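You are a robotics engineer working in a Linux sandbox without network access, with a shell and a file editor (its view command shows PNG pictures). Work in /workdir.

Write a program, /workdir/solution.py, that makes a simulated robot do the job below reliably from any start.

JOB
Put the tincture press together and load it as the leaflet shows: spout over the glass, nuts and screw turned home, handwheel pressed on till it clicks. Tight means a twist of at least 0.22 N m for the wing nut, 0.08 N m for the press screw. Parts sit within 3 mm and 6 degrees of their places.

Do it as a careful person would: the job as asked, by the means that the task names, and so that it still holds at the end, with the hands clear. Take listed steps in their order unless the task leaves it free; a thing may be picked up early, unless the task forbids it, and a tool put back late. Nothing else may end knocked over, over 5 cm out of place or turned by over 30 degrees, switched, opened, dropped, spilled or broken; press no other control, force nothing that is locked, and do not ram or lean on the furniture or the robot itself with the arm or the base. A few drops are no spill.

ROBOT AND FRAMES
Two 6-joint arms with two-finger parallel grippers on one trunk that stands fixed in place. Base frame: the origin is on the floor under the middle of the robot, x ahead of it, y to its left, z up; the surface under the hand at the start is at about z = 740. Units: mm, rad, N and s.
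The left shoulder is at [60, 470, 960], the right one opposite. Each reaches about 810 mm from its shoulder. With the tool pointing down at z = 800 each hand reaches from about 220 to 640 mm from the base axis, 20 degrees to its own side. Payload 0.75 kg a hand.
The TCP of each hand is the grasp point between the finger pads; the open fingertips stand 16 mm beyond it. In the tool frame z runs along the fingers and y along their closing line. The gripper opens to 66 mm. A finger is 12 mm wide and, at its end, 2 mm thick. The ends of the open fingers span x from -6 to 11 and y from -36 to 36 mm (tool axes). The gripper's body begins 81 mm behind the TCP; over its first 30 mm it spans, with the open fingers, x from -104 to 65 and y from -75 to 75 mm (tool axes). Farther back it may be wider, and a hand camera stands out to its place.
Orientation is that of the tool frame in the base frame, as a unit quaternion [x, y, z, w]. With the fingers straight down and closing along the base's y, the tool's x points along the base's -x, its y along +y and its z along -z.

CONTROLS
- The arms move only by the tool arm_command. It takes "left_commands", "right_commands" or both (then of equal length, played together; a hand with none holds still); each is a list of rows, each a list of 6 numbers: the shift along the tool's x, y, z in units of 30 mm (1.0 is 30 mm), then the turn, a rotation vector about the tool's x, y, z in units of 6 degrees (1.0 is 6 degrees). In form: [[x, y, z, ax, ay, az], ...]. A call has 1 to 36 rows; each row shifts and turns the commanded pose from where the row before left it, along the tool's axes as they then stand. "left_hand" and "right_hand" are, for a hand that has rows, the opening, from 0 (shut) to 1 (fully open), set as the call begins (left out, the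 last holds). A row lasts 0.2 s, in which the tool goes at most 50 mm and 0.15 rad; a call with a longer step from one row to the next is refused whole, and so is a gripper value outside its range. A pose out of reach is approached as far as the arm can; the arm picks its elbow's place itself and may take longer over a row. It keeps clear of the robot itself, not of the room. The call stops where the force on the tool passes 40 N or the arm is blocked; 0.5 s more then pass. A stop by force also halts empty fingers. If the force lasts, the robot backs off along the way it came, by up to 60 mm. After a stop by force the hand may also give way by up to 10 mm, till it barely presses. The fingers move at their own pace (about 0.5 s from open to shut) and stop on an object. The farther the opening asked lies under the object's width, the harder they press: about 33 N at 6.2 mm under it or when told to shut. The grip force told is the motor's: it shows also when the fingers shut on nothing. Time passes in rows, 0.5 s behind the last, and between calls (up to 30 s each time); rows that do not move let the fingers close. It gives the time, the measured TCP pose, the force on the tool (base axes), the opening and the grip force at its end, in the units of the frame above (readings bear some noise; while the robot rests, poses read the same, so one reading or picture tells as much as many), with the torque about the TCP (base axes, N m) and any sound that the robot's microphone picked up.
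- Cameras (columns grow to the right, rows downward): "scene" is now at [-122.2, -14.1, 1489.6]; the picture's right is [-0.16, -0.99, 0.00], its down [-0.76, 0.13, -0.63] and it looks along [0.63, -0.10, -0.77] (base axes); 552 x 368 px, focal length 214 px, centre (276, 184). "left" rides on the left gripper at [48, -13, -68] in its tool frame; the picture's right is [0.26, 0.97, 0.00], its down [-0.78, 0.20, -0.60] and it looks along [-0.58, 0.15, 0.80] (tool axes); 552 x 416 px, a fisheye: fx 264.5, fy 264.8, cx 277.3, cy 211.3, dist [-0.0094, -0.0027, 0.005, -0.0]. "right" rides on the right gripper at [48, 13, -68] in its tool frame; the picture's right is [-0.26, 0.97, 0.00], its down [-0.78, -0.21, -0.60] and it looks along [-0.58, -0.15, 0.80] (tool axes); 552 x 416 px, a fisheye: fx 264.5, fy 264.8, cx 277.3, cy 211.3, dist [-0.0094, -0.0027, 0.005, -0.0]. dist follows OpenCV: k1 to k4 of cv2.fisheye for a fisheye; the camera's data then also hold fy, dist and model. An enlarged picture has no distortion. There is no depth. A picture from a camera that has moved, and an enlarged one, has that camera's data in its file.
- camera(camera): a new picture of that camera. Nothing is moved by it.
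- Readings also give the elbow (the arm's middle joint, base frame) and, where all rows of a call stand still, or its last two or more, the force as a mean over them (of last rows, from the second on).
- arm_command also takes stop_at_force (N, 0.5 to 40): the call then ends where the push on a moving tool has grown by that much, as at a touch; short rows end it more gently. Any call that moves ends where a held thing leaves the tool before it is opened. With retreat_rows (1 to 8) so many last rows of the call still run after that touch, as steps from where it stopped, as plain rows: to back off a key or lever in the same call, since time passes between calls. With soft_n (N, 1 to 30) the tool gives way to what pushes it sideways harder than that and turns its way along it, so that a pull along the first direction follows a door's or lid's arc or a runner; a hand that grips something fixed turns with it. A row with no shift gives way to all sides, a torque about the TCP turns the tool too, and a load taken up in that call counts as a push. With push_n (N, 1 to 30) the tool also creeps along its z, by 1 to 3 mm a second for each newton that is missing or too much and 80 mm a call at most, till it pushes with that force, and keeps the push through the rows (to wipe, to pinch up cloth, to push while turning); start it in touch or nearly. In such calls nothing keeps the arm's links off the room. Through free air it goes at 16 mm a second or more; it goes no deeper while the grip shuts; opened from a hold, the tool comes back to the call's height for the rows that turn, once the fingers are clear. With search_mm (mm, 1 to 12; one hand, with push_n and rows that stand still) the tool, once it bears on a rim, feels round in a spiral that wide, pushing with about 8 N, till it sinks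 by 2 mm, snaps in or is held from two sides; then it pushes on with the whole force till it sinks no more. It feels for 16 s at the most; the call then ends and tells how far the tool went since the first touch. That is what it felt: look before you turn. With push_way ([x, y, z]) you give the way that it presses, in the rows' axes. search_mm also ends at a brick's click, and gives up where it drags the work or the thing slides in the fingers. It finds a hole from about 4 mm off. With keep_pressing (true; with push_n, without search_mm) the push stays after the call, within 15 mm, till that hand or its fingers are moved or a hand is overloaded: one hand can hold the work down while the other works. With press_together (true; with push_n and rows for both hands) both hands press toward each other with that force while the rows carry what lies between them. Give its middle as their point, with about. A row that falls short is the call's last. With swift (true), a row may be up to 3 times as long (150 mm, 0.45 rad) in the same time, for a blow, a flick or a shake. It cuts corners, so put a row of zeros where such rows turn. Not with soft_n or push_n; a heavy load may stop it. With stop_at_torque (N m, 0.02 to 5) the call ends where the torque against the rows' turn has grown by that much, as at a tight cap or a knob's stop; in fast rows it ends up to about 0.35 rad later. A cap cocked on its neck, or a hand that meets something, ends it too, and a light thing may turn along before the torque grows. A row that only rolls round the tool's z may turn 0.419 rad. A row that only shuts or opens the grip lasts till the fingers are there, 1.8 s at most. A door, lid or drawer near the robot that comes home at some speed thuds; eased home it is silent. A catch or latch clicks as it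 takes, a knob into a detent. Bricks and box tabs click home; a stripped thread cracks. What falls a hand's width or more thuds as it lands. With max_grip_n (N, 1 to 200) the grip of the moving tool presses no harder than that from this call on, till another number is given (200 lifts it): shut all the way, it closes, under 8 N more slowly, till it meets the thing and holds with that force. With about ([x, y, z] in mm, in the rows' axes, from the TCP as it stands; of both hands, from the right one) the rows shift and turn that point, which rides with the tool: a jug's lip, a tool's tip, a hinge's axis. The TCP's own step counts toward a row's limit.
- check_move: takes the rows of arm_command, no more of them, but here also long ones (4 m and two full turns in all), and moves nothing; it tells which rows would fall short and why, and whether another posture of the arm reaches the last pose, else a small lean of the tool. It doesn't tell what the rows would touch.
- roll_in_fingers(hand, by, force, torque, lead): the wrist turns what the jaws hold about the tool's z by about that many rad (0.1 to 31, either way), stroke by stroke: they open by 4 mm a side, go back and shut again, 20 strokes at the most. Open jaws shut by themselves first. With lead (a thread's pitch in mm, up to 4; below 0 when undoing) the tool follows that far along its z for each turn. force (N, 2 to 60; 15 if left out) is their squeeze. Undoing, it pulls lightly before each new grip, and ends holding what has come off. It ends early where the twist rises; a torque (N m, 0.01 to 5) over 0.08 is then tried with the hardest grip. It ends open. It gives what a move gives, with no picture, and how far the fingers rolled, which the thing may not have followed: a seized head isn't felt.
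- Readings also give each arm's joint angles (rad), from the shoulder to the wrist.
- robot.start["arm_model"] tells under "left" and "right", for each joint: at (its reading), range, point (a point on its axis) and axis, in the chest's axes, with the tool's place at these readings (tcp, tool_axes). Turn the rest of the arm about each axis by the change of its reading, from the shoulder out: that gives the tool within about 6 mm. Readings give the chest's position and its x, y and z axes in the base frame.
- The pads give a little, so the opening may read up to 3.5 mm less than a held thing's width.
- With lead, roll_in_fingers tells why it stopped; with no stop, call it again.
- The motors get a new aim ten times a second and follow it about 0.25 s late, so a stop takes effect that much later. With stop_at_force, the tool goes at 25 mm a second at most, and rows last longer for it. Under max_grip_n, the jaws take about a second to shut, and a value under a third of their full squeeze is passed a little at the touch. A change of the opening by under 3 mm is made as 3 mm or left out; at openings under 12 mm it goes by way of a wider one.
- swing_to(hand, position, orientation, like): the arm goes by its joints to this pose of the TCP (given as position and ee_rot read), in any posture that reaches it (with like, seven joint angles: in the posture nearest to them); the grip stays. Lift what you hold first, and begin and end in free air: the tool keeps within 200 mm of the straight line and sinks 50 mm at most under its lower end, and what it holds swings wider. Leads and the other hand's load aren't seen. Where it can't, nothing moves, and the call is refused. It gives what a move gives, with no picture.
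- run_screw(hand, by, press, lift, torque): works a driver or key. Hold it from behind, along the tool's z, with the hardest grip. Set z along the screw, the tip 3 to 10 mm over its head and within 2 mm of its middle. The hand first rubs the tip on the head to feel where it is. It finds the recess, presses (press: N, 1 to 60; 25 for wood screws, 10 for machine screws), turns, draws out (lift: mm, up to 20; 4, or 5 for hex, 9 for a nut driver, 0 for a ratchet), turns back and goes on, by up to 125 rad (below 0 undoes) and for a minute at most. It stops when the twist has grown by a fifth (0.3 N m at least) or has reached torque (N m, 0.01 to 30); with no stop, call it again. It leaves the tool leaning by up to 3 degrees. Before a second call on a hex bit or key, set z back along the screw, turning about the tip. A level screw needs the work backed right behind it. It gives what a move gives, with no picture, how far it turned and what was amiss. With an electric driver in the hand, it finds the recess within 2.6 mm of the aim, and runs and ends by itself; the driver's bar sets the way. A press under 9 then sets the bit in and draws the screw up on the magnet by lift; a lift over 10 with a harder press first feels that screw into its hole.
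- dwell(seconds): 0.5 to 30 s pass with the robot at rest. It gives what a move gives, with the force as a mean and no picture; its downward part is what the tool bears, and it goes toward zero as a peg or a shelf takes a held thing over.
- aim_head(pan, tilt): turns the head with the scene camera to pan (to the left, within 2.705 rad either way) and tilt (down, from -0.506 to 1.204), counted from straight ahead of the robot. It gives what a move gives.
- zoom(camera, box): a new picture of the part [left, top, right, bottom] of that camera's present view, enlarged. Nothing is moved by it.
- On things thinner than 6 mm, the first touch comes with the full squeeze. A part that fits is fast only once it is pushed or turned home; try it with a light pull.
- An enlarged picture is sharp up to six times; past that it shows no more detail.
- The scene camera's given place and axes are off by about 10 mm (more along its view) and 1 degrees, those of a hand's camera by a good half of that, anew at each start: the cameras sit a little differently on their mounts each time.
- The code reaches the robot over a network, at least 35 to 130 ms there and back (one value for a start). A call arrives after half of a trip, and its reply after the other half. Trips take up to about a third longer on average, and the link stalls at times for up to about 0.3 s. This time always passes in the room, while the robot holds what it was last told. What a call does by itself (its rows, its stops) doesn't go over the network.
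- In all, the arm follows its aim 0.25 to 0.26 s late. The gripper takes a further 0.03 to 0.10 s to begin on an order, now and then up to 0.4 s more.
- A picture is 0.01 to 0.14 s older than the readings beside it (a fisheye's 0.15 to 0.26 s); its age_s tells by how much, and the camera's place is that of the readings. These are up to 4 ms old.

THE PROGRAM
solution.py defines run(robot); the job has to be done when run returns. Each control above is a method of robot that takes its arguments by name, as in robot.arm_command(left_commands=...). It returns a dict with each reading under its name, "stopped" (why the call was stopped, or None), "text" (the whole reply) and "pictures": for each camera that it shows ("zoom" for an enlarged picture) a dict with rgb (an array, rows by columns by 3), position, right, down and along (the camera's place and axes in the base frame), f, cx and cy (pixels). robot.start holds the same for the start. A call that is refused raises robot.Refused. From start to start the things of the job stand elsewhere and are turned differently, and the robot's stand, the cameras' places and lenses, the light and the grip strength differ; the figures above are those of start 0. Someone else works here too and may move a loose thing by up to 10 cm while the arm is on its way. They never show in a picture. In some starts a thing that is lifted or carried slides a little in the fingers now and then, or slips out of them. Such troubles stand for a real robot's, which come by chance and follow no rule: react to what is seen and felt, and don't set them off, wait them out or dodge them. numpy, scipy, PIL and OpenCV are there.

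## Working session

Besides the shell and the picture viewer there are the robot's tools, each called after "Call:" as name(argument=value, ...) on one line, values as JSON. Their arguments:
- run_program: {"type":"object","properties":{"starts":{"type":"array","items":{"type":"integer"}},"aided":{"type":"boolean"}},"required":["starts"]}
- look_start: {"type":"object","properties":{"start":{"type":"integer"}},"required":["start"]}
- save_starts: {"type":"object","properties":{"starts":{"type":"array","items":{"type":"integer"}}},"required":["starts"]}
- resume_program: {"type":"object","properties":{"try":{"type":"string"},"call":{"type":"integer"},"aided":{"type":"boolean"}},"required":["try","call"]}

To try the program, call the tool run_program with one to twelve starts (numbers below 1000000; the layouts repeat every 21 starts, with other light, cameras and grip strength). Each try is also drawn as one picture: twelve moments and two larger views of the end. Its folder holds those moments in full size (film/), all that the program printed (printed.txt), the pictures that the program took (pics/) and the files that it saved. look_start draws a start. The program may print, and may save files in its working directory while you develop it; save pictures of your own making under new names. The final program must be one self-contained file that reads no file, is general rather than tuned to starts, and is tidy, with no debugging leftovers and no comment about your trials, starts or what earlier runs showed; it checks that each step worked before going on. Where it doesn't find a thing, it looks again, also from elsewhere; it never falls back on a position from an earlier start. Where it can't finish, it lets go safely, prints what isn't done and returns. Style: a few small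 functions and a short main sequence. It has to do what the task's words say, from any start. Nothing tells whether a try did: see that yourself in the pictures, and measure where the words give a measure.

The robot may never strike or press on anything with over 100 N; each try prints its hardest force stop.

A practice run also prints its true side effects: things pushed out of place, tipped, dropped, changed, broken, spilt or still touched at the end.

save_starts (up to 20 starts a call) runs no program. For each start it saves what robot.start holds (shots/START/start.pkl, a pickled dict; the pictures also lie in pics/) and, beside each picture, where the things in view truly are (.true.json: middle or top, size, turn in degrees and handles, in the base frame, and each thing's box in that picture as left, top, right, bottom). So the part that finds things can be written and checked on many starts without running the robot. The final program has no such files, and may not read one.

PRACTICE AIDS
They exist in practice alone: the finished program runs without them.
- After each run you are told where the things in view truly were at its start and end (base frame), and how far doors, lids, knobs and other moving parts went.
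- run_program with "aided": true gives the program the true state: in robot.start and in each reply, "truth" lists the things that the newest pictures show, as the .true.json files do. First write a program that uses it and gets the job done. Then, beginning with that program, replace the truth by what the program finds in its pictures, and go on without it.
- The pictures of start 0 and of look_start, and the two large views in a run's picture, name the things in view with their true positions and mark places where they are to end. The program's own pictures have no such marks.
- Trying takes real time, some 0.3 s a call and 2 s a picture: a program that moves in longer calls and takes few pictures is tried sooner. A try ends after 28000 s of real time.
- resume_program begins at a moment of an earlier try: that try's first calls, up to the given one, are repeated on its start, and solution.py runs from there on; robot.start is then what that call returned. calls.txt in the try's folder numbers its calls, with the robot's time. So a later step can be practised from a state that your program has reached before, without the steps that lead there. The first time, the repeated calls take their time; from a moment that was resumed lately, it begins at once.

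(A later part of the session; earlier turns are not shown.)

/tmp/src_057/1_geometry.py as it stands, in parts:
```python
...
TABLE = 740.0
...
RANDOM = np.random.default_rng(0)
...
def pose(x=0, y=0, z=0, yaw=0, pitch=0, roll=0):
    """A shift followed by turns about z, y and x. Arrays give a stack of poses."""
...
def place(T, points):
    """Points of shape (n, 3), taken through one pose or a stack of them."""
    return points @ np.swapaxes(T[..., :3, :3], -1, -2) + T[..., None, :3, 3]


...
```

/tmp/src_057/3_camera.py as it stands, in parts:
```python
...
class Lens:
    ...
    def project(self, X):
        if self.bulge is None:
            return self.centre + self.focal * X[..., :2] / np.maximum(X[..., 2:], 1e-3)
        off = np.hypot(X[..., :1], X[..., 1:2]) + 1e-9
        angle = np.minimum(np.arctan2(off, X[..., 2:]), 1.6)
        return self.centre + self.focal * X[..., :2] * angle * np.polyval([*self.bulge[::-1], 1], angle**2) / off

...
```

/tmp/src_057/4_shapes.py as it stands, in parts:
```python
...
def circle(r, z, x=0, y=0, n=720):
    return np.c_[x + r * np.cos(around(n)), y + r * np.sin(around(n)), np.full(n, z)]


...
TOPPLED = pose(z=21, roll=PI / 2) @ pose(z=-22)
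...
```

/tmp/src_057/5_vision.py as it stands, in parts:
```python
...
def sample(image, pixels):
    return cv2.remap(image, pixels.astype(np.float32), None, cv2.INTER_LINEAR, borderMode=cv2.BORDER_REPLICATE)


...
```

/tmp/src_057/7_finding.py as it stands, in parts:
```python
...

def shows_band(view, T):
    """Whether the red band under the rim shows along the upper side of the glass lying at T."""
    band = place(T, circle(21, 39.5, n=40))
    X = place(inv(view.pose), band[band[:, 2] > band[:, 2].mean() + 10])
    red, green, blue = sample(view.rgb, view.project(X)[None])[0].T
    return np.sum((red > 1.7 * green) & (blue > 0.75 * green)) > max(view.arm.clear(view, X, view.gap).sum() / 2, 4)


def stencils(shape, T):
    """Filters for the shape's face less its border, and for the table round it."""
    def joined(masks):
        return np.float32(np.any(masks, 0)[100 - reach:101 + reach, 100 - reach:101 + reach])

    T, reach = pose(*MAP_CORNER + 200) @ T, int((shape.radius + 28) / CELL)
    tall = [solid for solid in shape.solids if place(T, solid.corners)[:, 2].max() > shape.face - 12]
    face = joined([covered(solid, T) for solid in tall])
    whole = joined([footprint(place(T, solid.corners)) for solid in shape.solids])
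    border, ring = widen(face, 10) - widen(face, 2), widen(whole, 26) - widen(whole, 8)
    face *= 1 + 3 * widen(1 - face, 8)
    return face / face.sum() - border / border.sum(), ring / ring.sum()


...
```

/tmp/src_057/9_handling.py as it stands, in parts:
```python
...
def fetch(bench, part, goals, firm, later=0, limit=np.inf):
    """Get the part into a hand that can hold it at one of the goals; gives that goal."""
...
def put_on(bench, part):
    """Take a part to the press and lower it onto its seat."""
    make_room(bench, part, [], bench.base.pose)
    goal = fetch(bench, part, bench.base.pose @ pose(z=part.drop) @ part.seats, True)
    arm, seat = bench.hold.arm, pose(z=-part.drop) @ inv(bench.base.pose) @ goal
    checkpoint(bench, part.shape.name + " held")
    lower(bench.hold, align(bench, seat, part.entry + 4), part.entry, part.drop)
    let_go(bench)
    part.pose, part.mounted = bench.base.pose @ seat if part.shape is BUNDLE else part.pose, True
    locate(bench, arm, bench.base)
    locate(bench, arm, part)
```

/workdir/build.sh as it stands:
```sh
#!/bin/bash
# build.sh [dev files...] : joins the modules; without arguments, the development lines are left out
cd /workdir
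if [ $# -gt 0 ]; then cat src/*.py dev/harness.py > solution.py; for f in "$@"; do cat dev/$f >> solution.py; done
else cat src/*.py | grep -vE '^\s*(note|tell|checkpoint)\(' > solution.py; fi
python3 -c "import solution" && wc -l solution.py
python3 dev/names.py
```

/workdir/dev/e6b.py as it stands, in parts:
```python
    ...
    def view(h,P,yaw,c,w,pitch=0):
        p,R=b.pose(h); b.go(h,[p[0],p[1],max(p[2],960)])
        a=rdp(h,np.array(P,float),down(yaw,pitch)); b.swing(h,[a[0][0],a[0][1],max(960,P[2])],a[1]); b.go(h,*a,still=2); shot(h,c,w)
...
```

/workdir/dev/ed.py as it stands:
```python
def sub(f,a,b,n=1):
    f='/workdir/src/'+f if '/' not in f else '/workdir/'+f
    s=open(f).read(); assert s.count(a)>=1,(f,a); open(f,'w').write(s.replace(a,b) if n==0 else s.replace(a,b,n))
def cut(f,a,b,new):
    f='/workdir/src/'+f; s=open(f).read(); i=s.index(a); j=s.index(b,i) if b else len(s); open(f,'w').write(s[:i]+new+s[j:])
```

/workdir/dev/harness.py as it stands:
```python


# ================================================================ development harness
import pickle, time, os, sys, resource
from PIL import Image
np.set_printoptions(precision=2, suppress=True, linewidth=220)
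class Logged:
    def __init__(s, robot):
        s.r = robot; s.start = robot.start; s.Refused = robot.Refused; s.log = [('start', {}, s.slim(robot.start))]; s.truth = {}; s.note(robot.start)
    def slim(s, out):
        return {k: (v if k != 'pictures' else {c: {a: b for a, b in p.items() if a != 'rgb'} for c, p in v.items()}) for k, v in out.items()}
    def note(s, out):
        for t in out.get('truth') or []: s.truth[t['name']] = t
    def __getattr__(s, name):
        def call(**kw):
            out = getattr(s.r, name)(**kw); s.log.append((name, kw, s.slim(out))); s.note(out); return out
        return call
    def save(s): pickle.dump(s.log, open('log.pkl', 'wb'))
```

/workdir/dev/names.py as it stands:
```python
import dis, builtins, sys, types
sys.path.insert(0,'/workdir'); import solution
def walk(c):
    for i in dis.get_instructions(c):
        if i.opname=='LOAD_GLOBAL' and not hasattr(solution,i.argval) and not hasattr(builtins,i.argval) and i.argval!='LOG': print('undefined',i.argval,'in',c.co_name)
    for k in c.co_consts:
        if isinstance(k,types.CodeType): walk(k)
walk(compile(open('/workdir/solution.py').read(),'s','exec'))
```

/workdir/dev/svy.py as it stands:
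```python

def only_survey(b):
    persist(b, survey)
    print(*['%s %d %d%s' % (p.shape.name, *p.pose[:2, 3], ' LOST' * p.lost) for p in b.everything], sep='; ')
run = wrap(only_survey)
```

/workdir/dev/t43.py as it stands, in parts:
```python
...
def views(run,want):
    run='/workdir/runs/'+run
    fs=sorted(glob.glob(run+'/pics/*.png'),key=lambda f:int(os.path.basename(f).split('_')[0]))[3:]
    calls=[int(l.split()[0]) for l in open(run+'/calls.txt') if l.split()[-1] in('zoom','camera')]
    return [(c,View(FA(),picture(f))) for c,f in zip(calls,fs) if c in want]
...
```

View /workdir/pics/a.png

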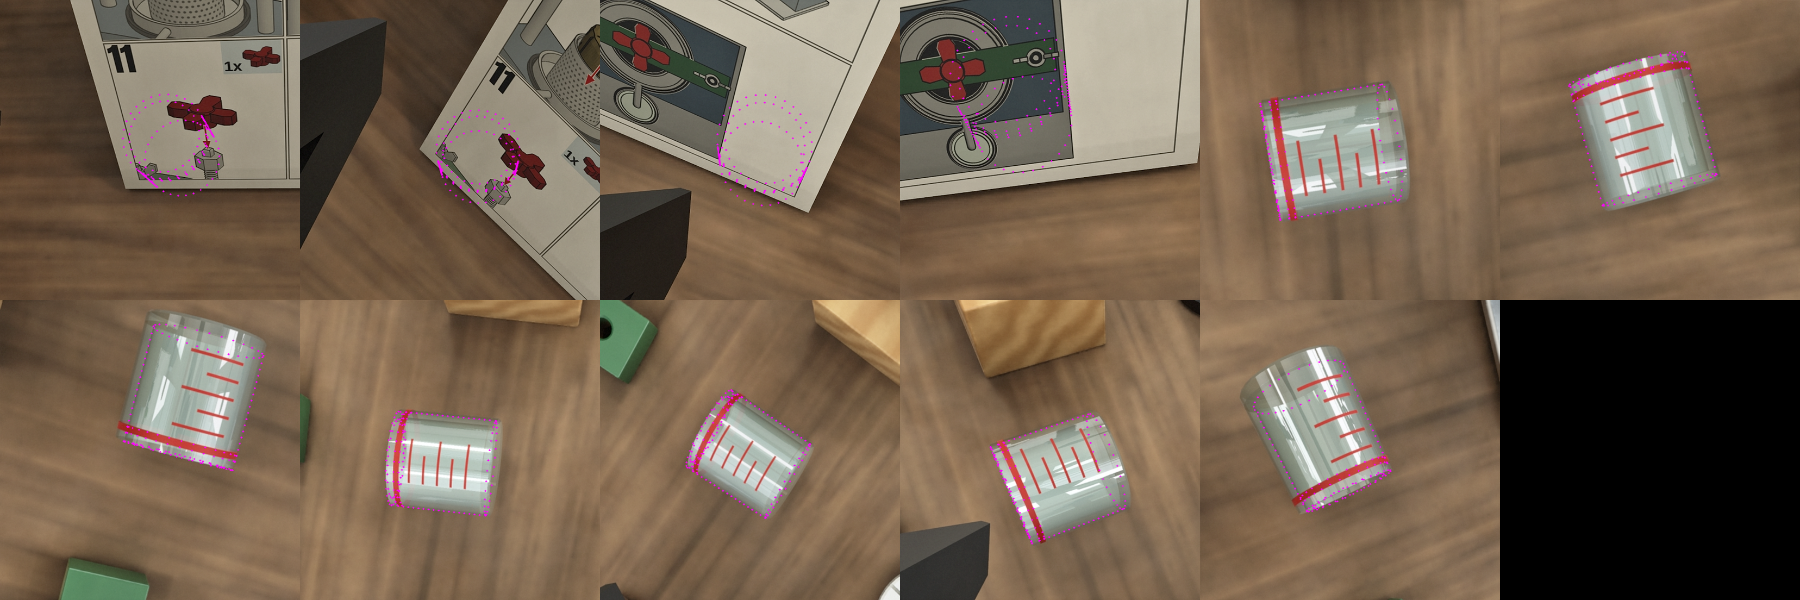

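View /workdir/pics/b.png

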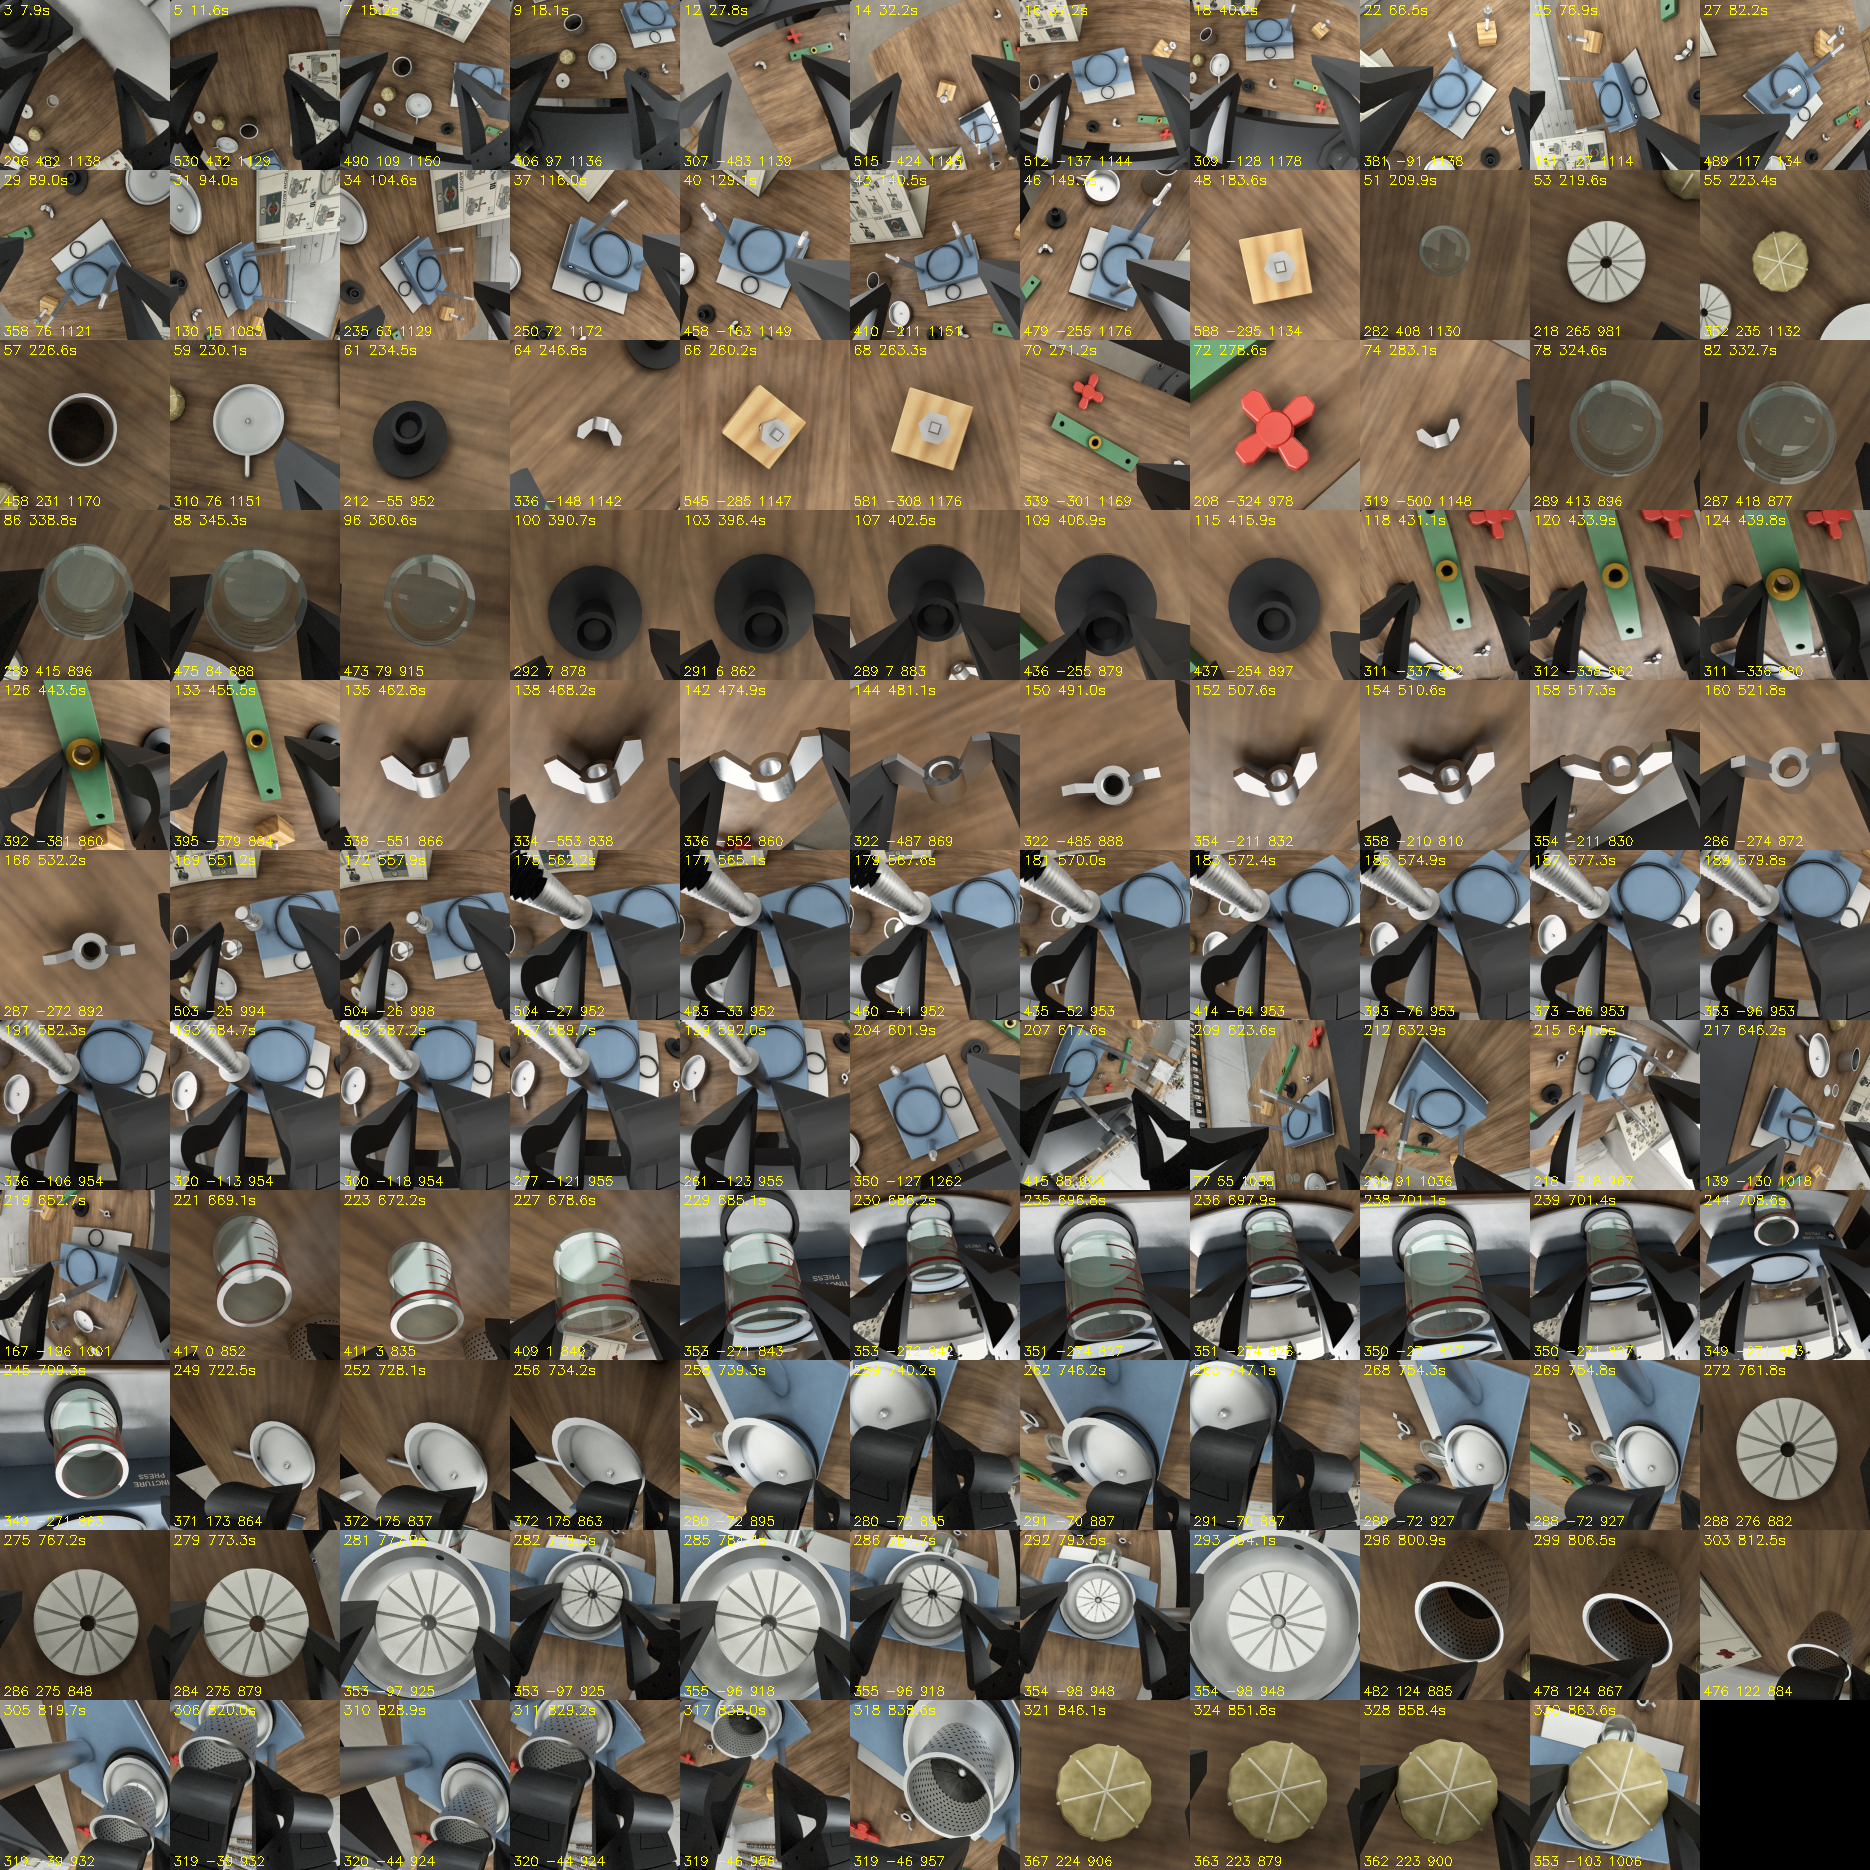

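```bash
cd /workdir/dev; python3 - <<'E'
from ed import *
cut('7_finding.py','def shows_band','def stencils','''def shows_band(view, T):
    """Whether the glass lying at T shows its narrow red band on top, with no red to either side of it."""
    def is_red(z):
        red, green, blue = sample(view.rgb, view.project(place(inv(view.pose) @ T, arc + [0, 0, z]))[None])[0].T
        return (red > 1.7 * green) & (blue > 0.75 * green)

    arc = circle(21, 0, n=40)
    arc = arc[arc @ T[2, :3] > 10]
    return np.mean(is_red(39.5) & ~is_red(36) & ~is_red(43)) > 0.6


''')
E
cat > t44.py <<'E'
from t43 import *
for c,v in views('057_start319',(50,79,85,87)):
    u=(v.size/2-v.centre)/v.focal; d=v.pose[:3,:3]@np.r_[u,1]; o=v.pose[:3,3]; P=o+d*(TABLE+21-o[2])/d[2]
    n=sum(shows_band(v,pose(P[0]+RANDOM.uniform(-50,50),P[1]+RANDOM.uniform(-50,50),TABLE,RANDOM.uniform(0,7))@TOPPLED) for _ in range(6000)); print(c,'random poses passing',n,flush=True)
for c,v in views('055_start292',range(58,96))[:0]: pass
E
(python3 t43.py & python3 t44.py; wait); O=b H=330 C=5 python3 fv.py 057_start320 328 372; sed -n 328,352p ../runs/057_start320/calls.txt | tr '\n' ';'; grep -h -A14 "CHECKPOINT bundle held" ../runs/053_start27[24]/notes.txt | cut -c1-130
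```

```text
50 [700. 581.] 0.25 lean 0.00 25* 21 26 22 25 20 28 28 23 17 19 20 31 35 30 34 29
79 [696. 582.] 0.31 lean 0.00 31* 28 19 22 24 17 24 23 21 17 23 23 29 32 26 28 26
85 [698. 210.] 0.27 lean 0.00 26* 48 51 25 36 37 25 26 34 33 33 30 27 28 23 19 48
87 [687. 228.] 0.31 lean 0.00 31* 61 58 33 36 36 38 41 51 50 51 37 34 40 35 40 54
291 [ 418. -157.] 0.64 lean 1.57 32* 42 43 42 56* 53* 56* 64* 34 34 34 37 52 51 53 48 42
313 [ 421. -162.] 0.49 lean 1.57 13* 36 36 48* 47* 44* 45* 35 37 36 36 19 42 40 34 18 30
50 random poses passing 0
319 [ 450. -160.] 0.51 lean 1.57 23* 42 24 32 50* 55 41 55 21 30 20 18 20 46 42 24 37
337 [ 429. -174.] 0.50 lean 1.57 19* 32 33 34 48* 50* 45* 44* 27 28 29 28 38 37 38 26 34
360 [ 423. -162.] 0.53 lean 1.57 26* 42 42 48* 46* 46* 52* 30 32 32 31 27 51 53 51 15 43
382 [ 444. -180.] 0.59 lean 1.58 17* 28 30 19 56* 44* 56* 58* 17 24 30 26 24 26 22 30 30
407 [ 434. -131.] 0.42 lean 1.58 22* 22 23 26 25* 39* 20* 42* 23 20 25 18 33 35 14 18 22
79 random poses passing 0
85 random poses passing 0
87 random poses passing 0
198 198 20
328 858.4 s zoom;329 863.5 s arm_command;330 863.6 s zoom;331 863.9 s camera;332 866.5 s arm_command;333 869.5 s arm_command;334 872.5 s arm_command;335 872.6 s zoom;336 872.9 s camera;337 875.2 s arm_command;338 876.9 s arm_command;339 878.3 s arm_command;340 879.7 s arm_command;341 881.9 s arm_command;342 882.0 s camera;343 882.6 s zoom;344 885.4 s arm_command;345 891.1 s arm_command;346 897.3 s arm_command;347 897.4 s zoom;348 900.2 s arm_command;349 900.3 s zoom;350 902.4 s arm_command;351 903.8 s arm_command;352 906.4 s arm_command;442 CHECKPOINT bundle held
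444 hand bundle 0.53 gap 53.6 [ 0.6  0.2 -2.2 -0.2  0.2 -0.3]
445 measure base left 0.91 [-0.1  0.3 -0.1 -0.4 -0.  -0.2] 
445 off [-4.   1.2 10.6  0.  -1.  -0.3]
447 hand bundle 0.62 gap 53.6 [ 0.7 -0.1 -2.4 -0.5  0.2 -0.1]
448 measure base left 0.92 [ 0.1 -0.5 -0.2 -0.  -0.1  0.1] 
448 off [ 0.   0.7 -0.7 -0.1 -0.1 -0.1]
449 depth 47.3 [-1.2 -0.1 45.9] [ 0.4 -1.1  3. ]
450 depth 39.5 [-1.1 -0.1 36.9] [ 1.3 -1.   2.5]
454 measure base left 0.93 [-0.   0.   0.2 -0.1  0.1 -0.1] 
455 measure bundle left 0.88 [ 0.  0.  0.  0. -0. -0.] 
455 SITS bundle [0. 0. 0. 0.] 0.0
455 SITS bundle [0. 0. 0. 0.] 0.0
455 CHECKPOINT bundle on
455 CHECKPOINT step7
--
351 CHECKPOINT bundle held
353 hand bundle 0.61 gap 54.0 [ 0.6 -0.1 -0.1  0.1 -0.2  0.2]
354 measure base left 0.82 [-0.2 -0.3 -0.4 -0.1  0.   0.1] 
354 off [-0.1  1.5 13.7  1.   0.7 -0. ]
356 hand bundle 0.66 gap 54.0 [ 0.8 -0.2 -0.1  0.1 -0.4  0.2]
357 measure base left 0.84 [-0.1  0.2  0.4  0.1 -0.  -0.1] 
357 off [-0.3  0.4 -0.7  0.1  0.2 -0. ]
358 depth 47.3 [ 0.   0.3 46.9] [ 0.9 -0.4  2.1]
359 depth 39.5 [-0.6 -0.4 38.5] [ 0.9 -0.5  1. ]
363 measure base left 0.82 [-0.  -0.1  0.1 -0.   0.2  0. ] 
364 measure bundle left 0.93 [-0. -0. -0.  0.  0. -0.] 
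364 SITS bundle [0. 0. 0. 0.] 0.0
364 SITS bundle [0. 0. 0. 0.] 0.0
364 CHECKPOINT bundle on
364 CHECKPOINT step7
```

View /workdir/pics/b.png

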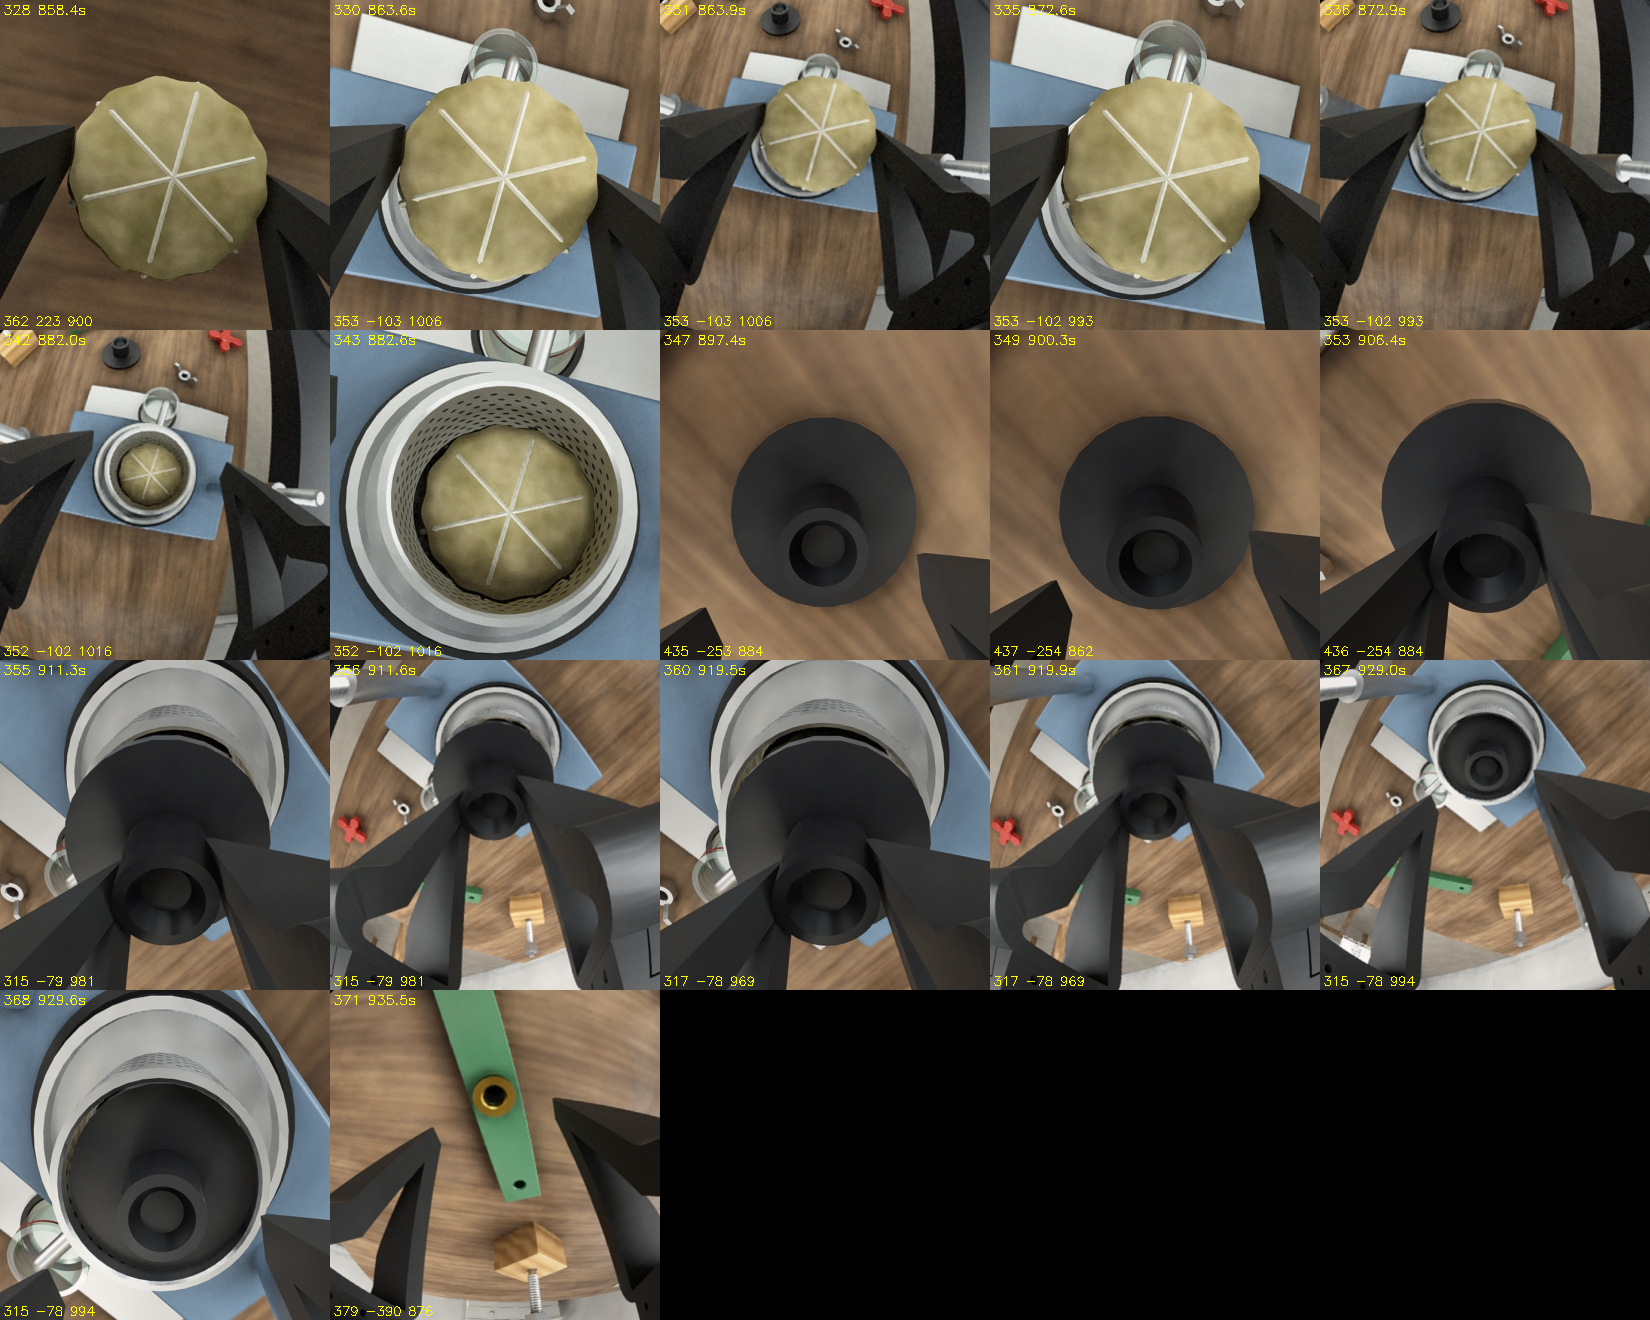

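```bash
cd /workdir/dev; python3 - <<'E'
from ed import *
sub('9_handling.py','''    goal = fetch(bench, part, bench.base.pose @ pose(z=part.drop) @ part.seats, True)
''','''    try:
        goal = fetch(bench, part, bench.base.pose @ pose(z=part.drop) @ part.seats, True)
    except OutOfReach:
        part.lost = True    # something else may have been taken for it
        raise
''')
E
cd ..; ./build.sh note.py tell.py svy.py
```

```text
2092 solution.py
```

Call:
run_program(starts=[319])

```text
start 319: the program ran to its end; ended at 336 s after 85 calls; force stops 0; side effects: none; picture: runs/058_start319/film.png
truly, at the start (base frame, mm): tincture press base middle [501.0, 42.0, 844.0], turned -81.0 degrees; dram glass middle [278.0, 266.0, 762.0], turned -155.0 degrees; spouted drip pan middle [492.0, 327.0, 749.0], turned -69.0 degrees; grooved drain disc middle [246.0, 131.0, 745.0], turned -15.0 degrees; perforated sleeve middle [262.0, 450.0, 772.0], turned 111.0 degrees; muslin herb bundle middle [457.0, 522.0, 760.0], turned 6.0 degrees; black press plate middle [333.0, -250.0, 757.0], turned -150.0 degrees; green crossbar middle [328.0, 85.0, 751.0], turned -97.0 degrees; wing nut middle [230.0, 16.0, 748.0], turned -93.0 degrees; wing nut middle [582.0, -121.0, 748.0], turned 70.0 degrees; press screw middle [481.0, -136.0, 803.0], turned -89.0 degrees; red handwheel middle [315.0, -153.0, 750.0], turned 15.0 degrees; press screw holder middle [481.0, -136.0, 760.0], turned -89.0 degrees
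truly, at the end (base frame, mm): tincture press base middle [501.0, 42.0, 844.0], turned -81.0 degrees; dram glass middle [278.0, 266.0, 762.0], turned -155.0 degrees; spouted drip pan middle [492.0, 327.0, 749.0], turned -69.0 degrees; grooved drain disc middle [246.0, 131.0, 745.0], turned -15.0 degrees; perforated sleeve middle [262.0, 450.0, 772.0], turned 111.0 degrees; muslin herb bundle middle [457.0, 522.0, 760.0], turned 6.0 degrees; black press plate middle [333.0, -250.0, 757.0], turned -150.0 degrees; green crossbar middle [328.0, 85.0, 751.0], turned -97.0 degrees; wing nut middle [230.0, 16.0, 748.0], turned -93.0 degrees; wing nut middle [582.0, -121.0, 748.0], turned 70.0 degrees; press screw middle [481.0, -136.0, 803.0], turned -89.0 degrees; red handwheel middle [315.0, -153.0, 750.0], turned 15.0 degrees
base 501 42; holder 482 -135; glass 276 263; pan 508 337; disc 247 131; sleeve 260 450; bundle 453 523; plate 335 -250; crossbar 329 85; wing nut 573 -117; wing nut 242 14; press screw 482 -135; handwheel 316 -155
real 219 0 setbacks 266 MB
```

```bash
cd /workdir; grep -E "glass|SETBACK" runs/058_start319/notes.txt | cut -c1-150
```

```text
50 measure glass left 0.26 [ 7.3 -4.2 -0.3  0.2  0.1  0. ] [31.3 28.7 28.7 28.3 26.7]
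79 measure glass left 0.28 [ 5.3 -4.7  0.1  0.  -0.   0. ] [32.7 32.2 30.9 27.7 27.3]
85 measure glass left 0.61 [-17.1 -24.    1.   -0.1   0.    0. ] [24.4 22.7 22.6 20.9 18.7]
85 measure glass left 0.63 [-0.  -0.   0.1 -0.1  0.  -0. ] 
```

```bash
cd /workdir; ./build.sh; awk 'length>120' solution.py; diff /tmp/final_057.py solution.py; grep -nE "open\(|pickle|note\(|truth" solution.py; cp solution.py /tmp/final_059.py; rm -rf /tmp/src_059; cp -r src /tmp/src_059
```

```text
1997 solution.py
906,910c906,913
<     """Whether the red band under the rim shows along the upper side of the glass lying at T."""
<     band = place(T, circle(21, 39.5, n=40))
<     X = place(inv(view.pose), band[band[:, 2] > band[:, 2].mean() + 10])
<     red, green, blue = sample(view.rgb, view.project(X)[None])[0].T
<     return np.sum((red > 1.7 * green) & (blue > 0.75 * green)) > max(view.arm.clear(view, X, view.gap).sum() / 2, 4)
---
>     """Whether the glass lying at T shows its narrow red band on top, with no red to either side of it."""
>     def is_red(z):
>         red, green, blue = sample(view.rgb, view.project(place(inv(view.pose) @ T, arc + [0, 0, z]))[None])[0].T
>         return (red > 1.7 * green) & (blue > 0.75 * green)
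> 
>     arc = circle(21, 0, n=40)
>     arc = arc[arc @ T[2, :3] > 10]
>     return np.mean(is_red(39.5) & ~is_red(36) & ~is_red(43)) > 0.6
1511c1514,1518
<     goal = fetch(bench, part, bench.base.pose @ pose(z=part.drop) @ part.seats, True)
---
>     try:
>         goal = fetch(bench, part, bench.base.pose @ pose(z=part.drop) @ part.seats, True)
>     except OutOfReach:
>         part.lost = True    # something else may have been taken for it
>         raise
```

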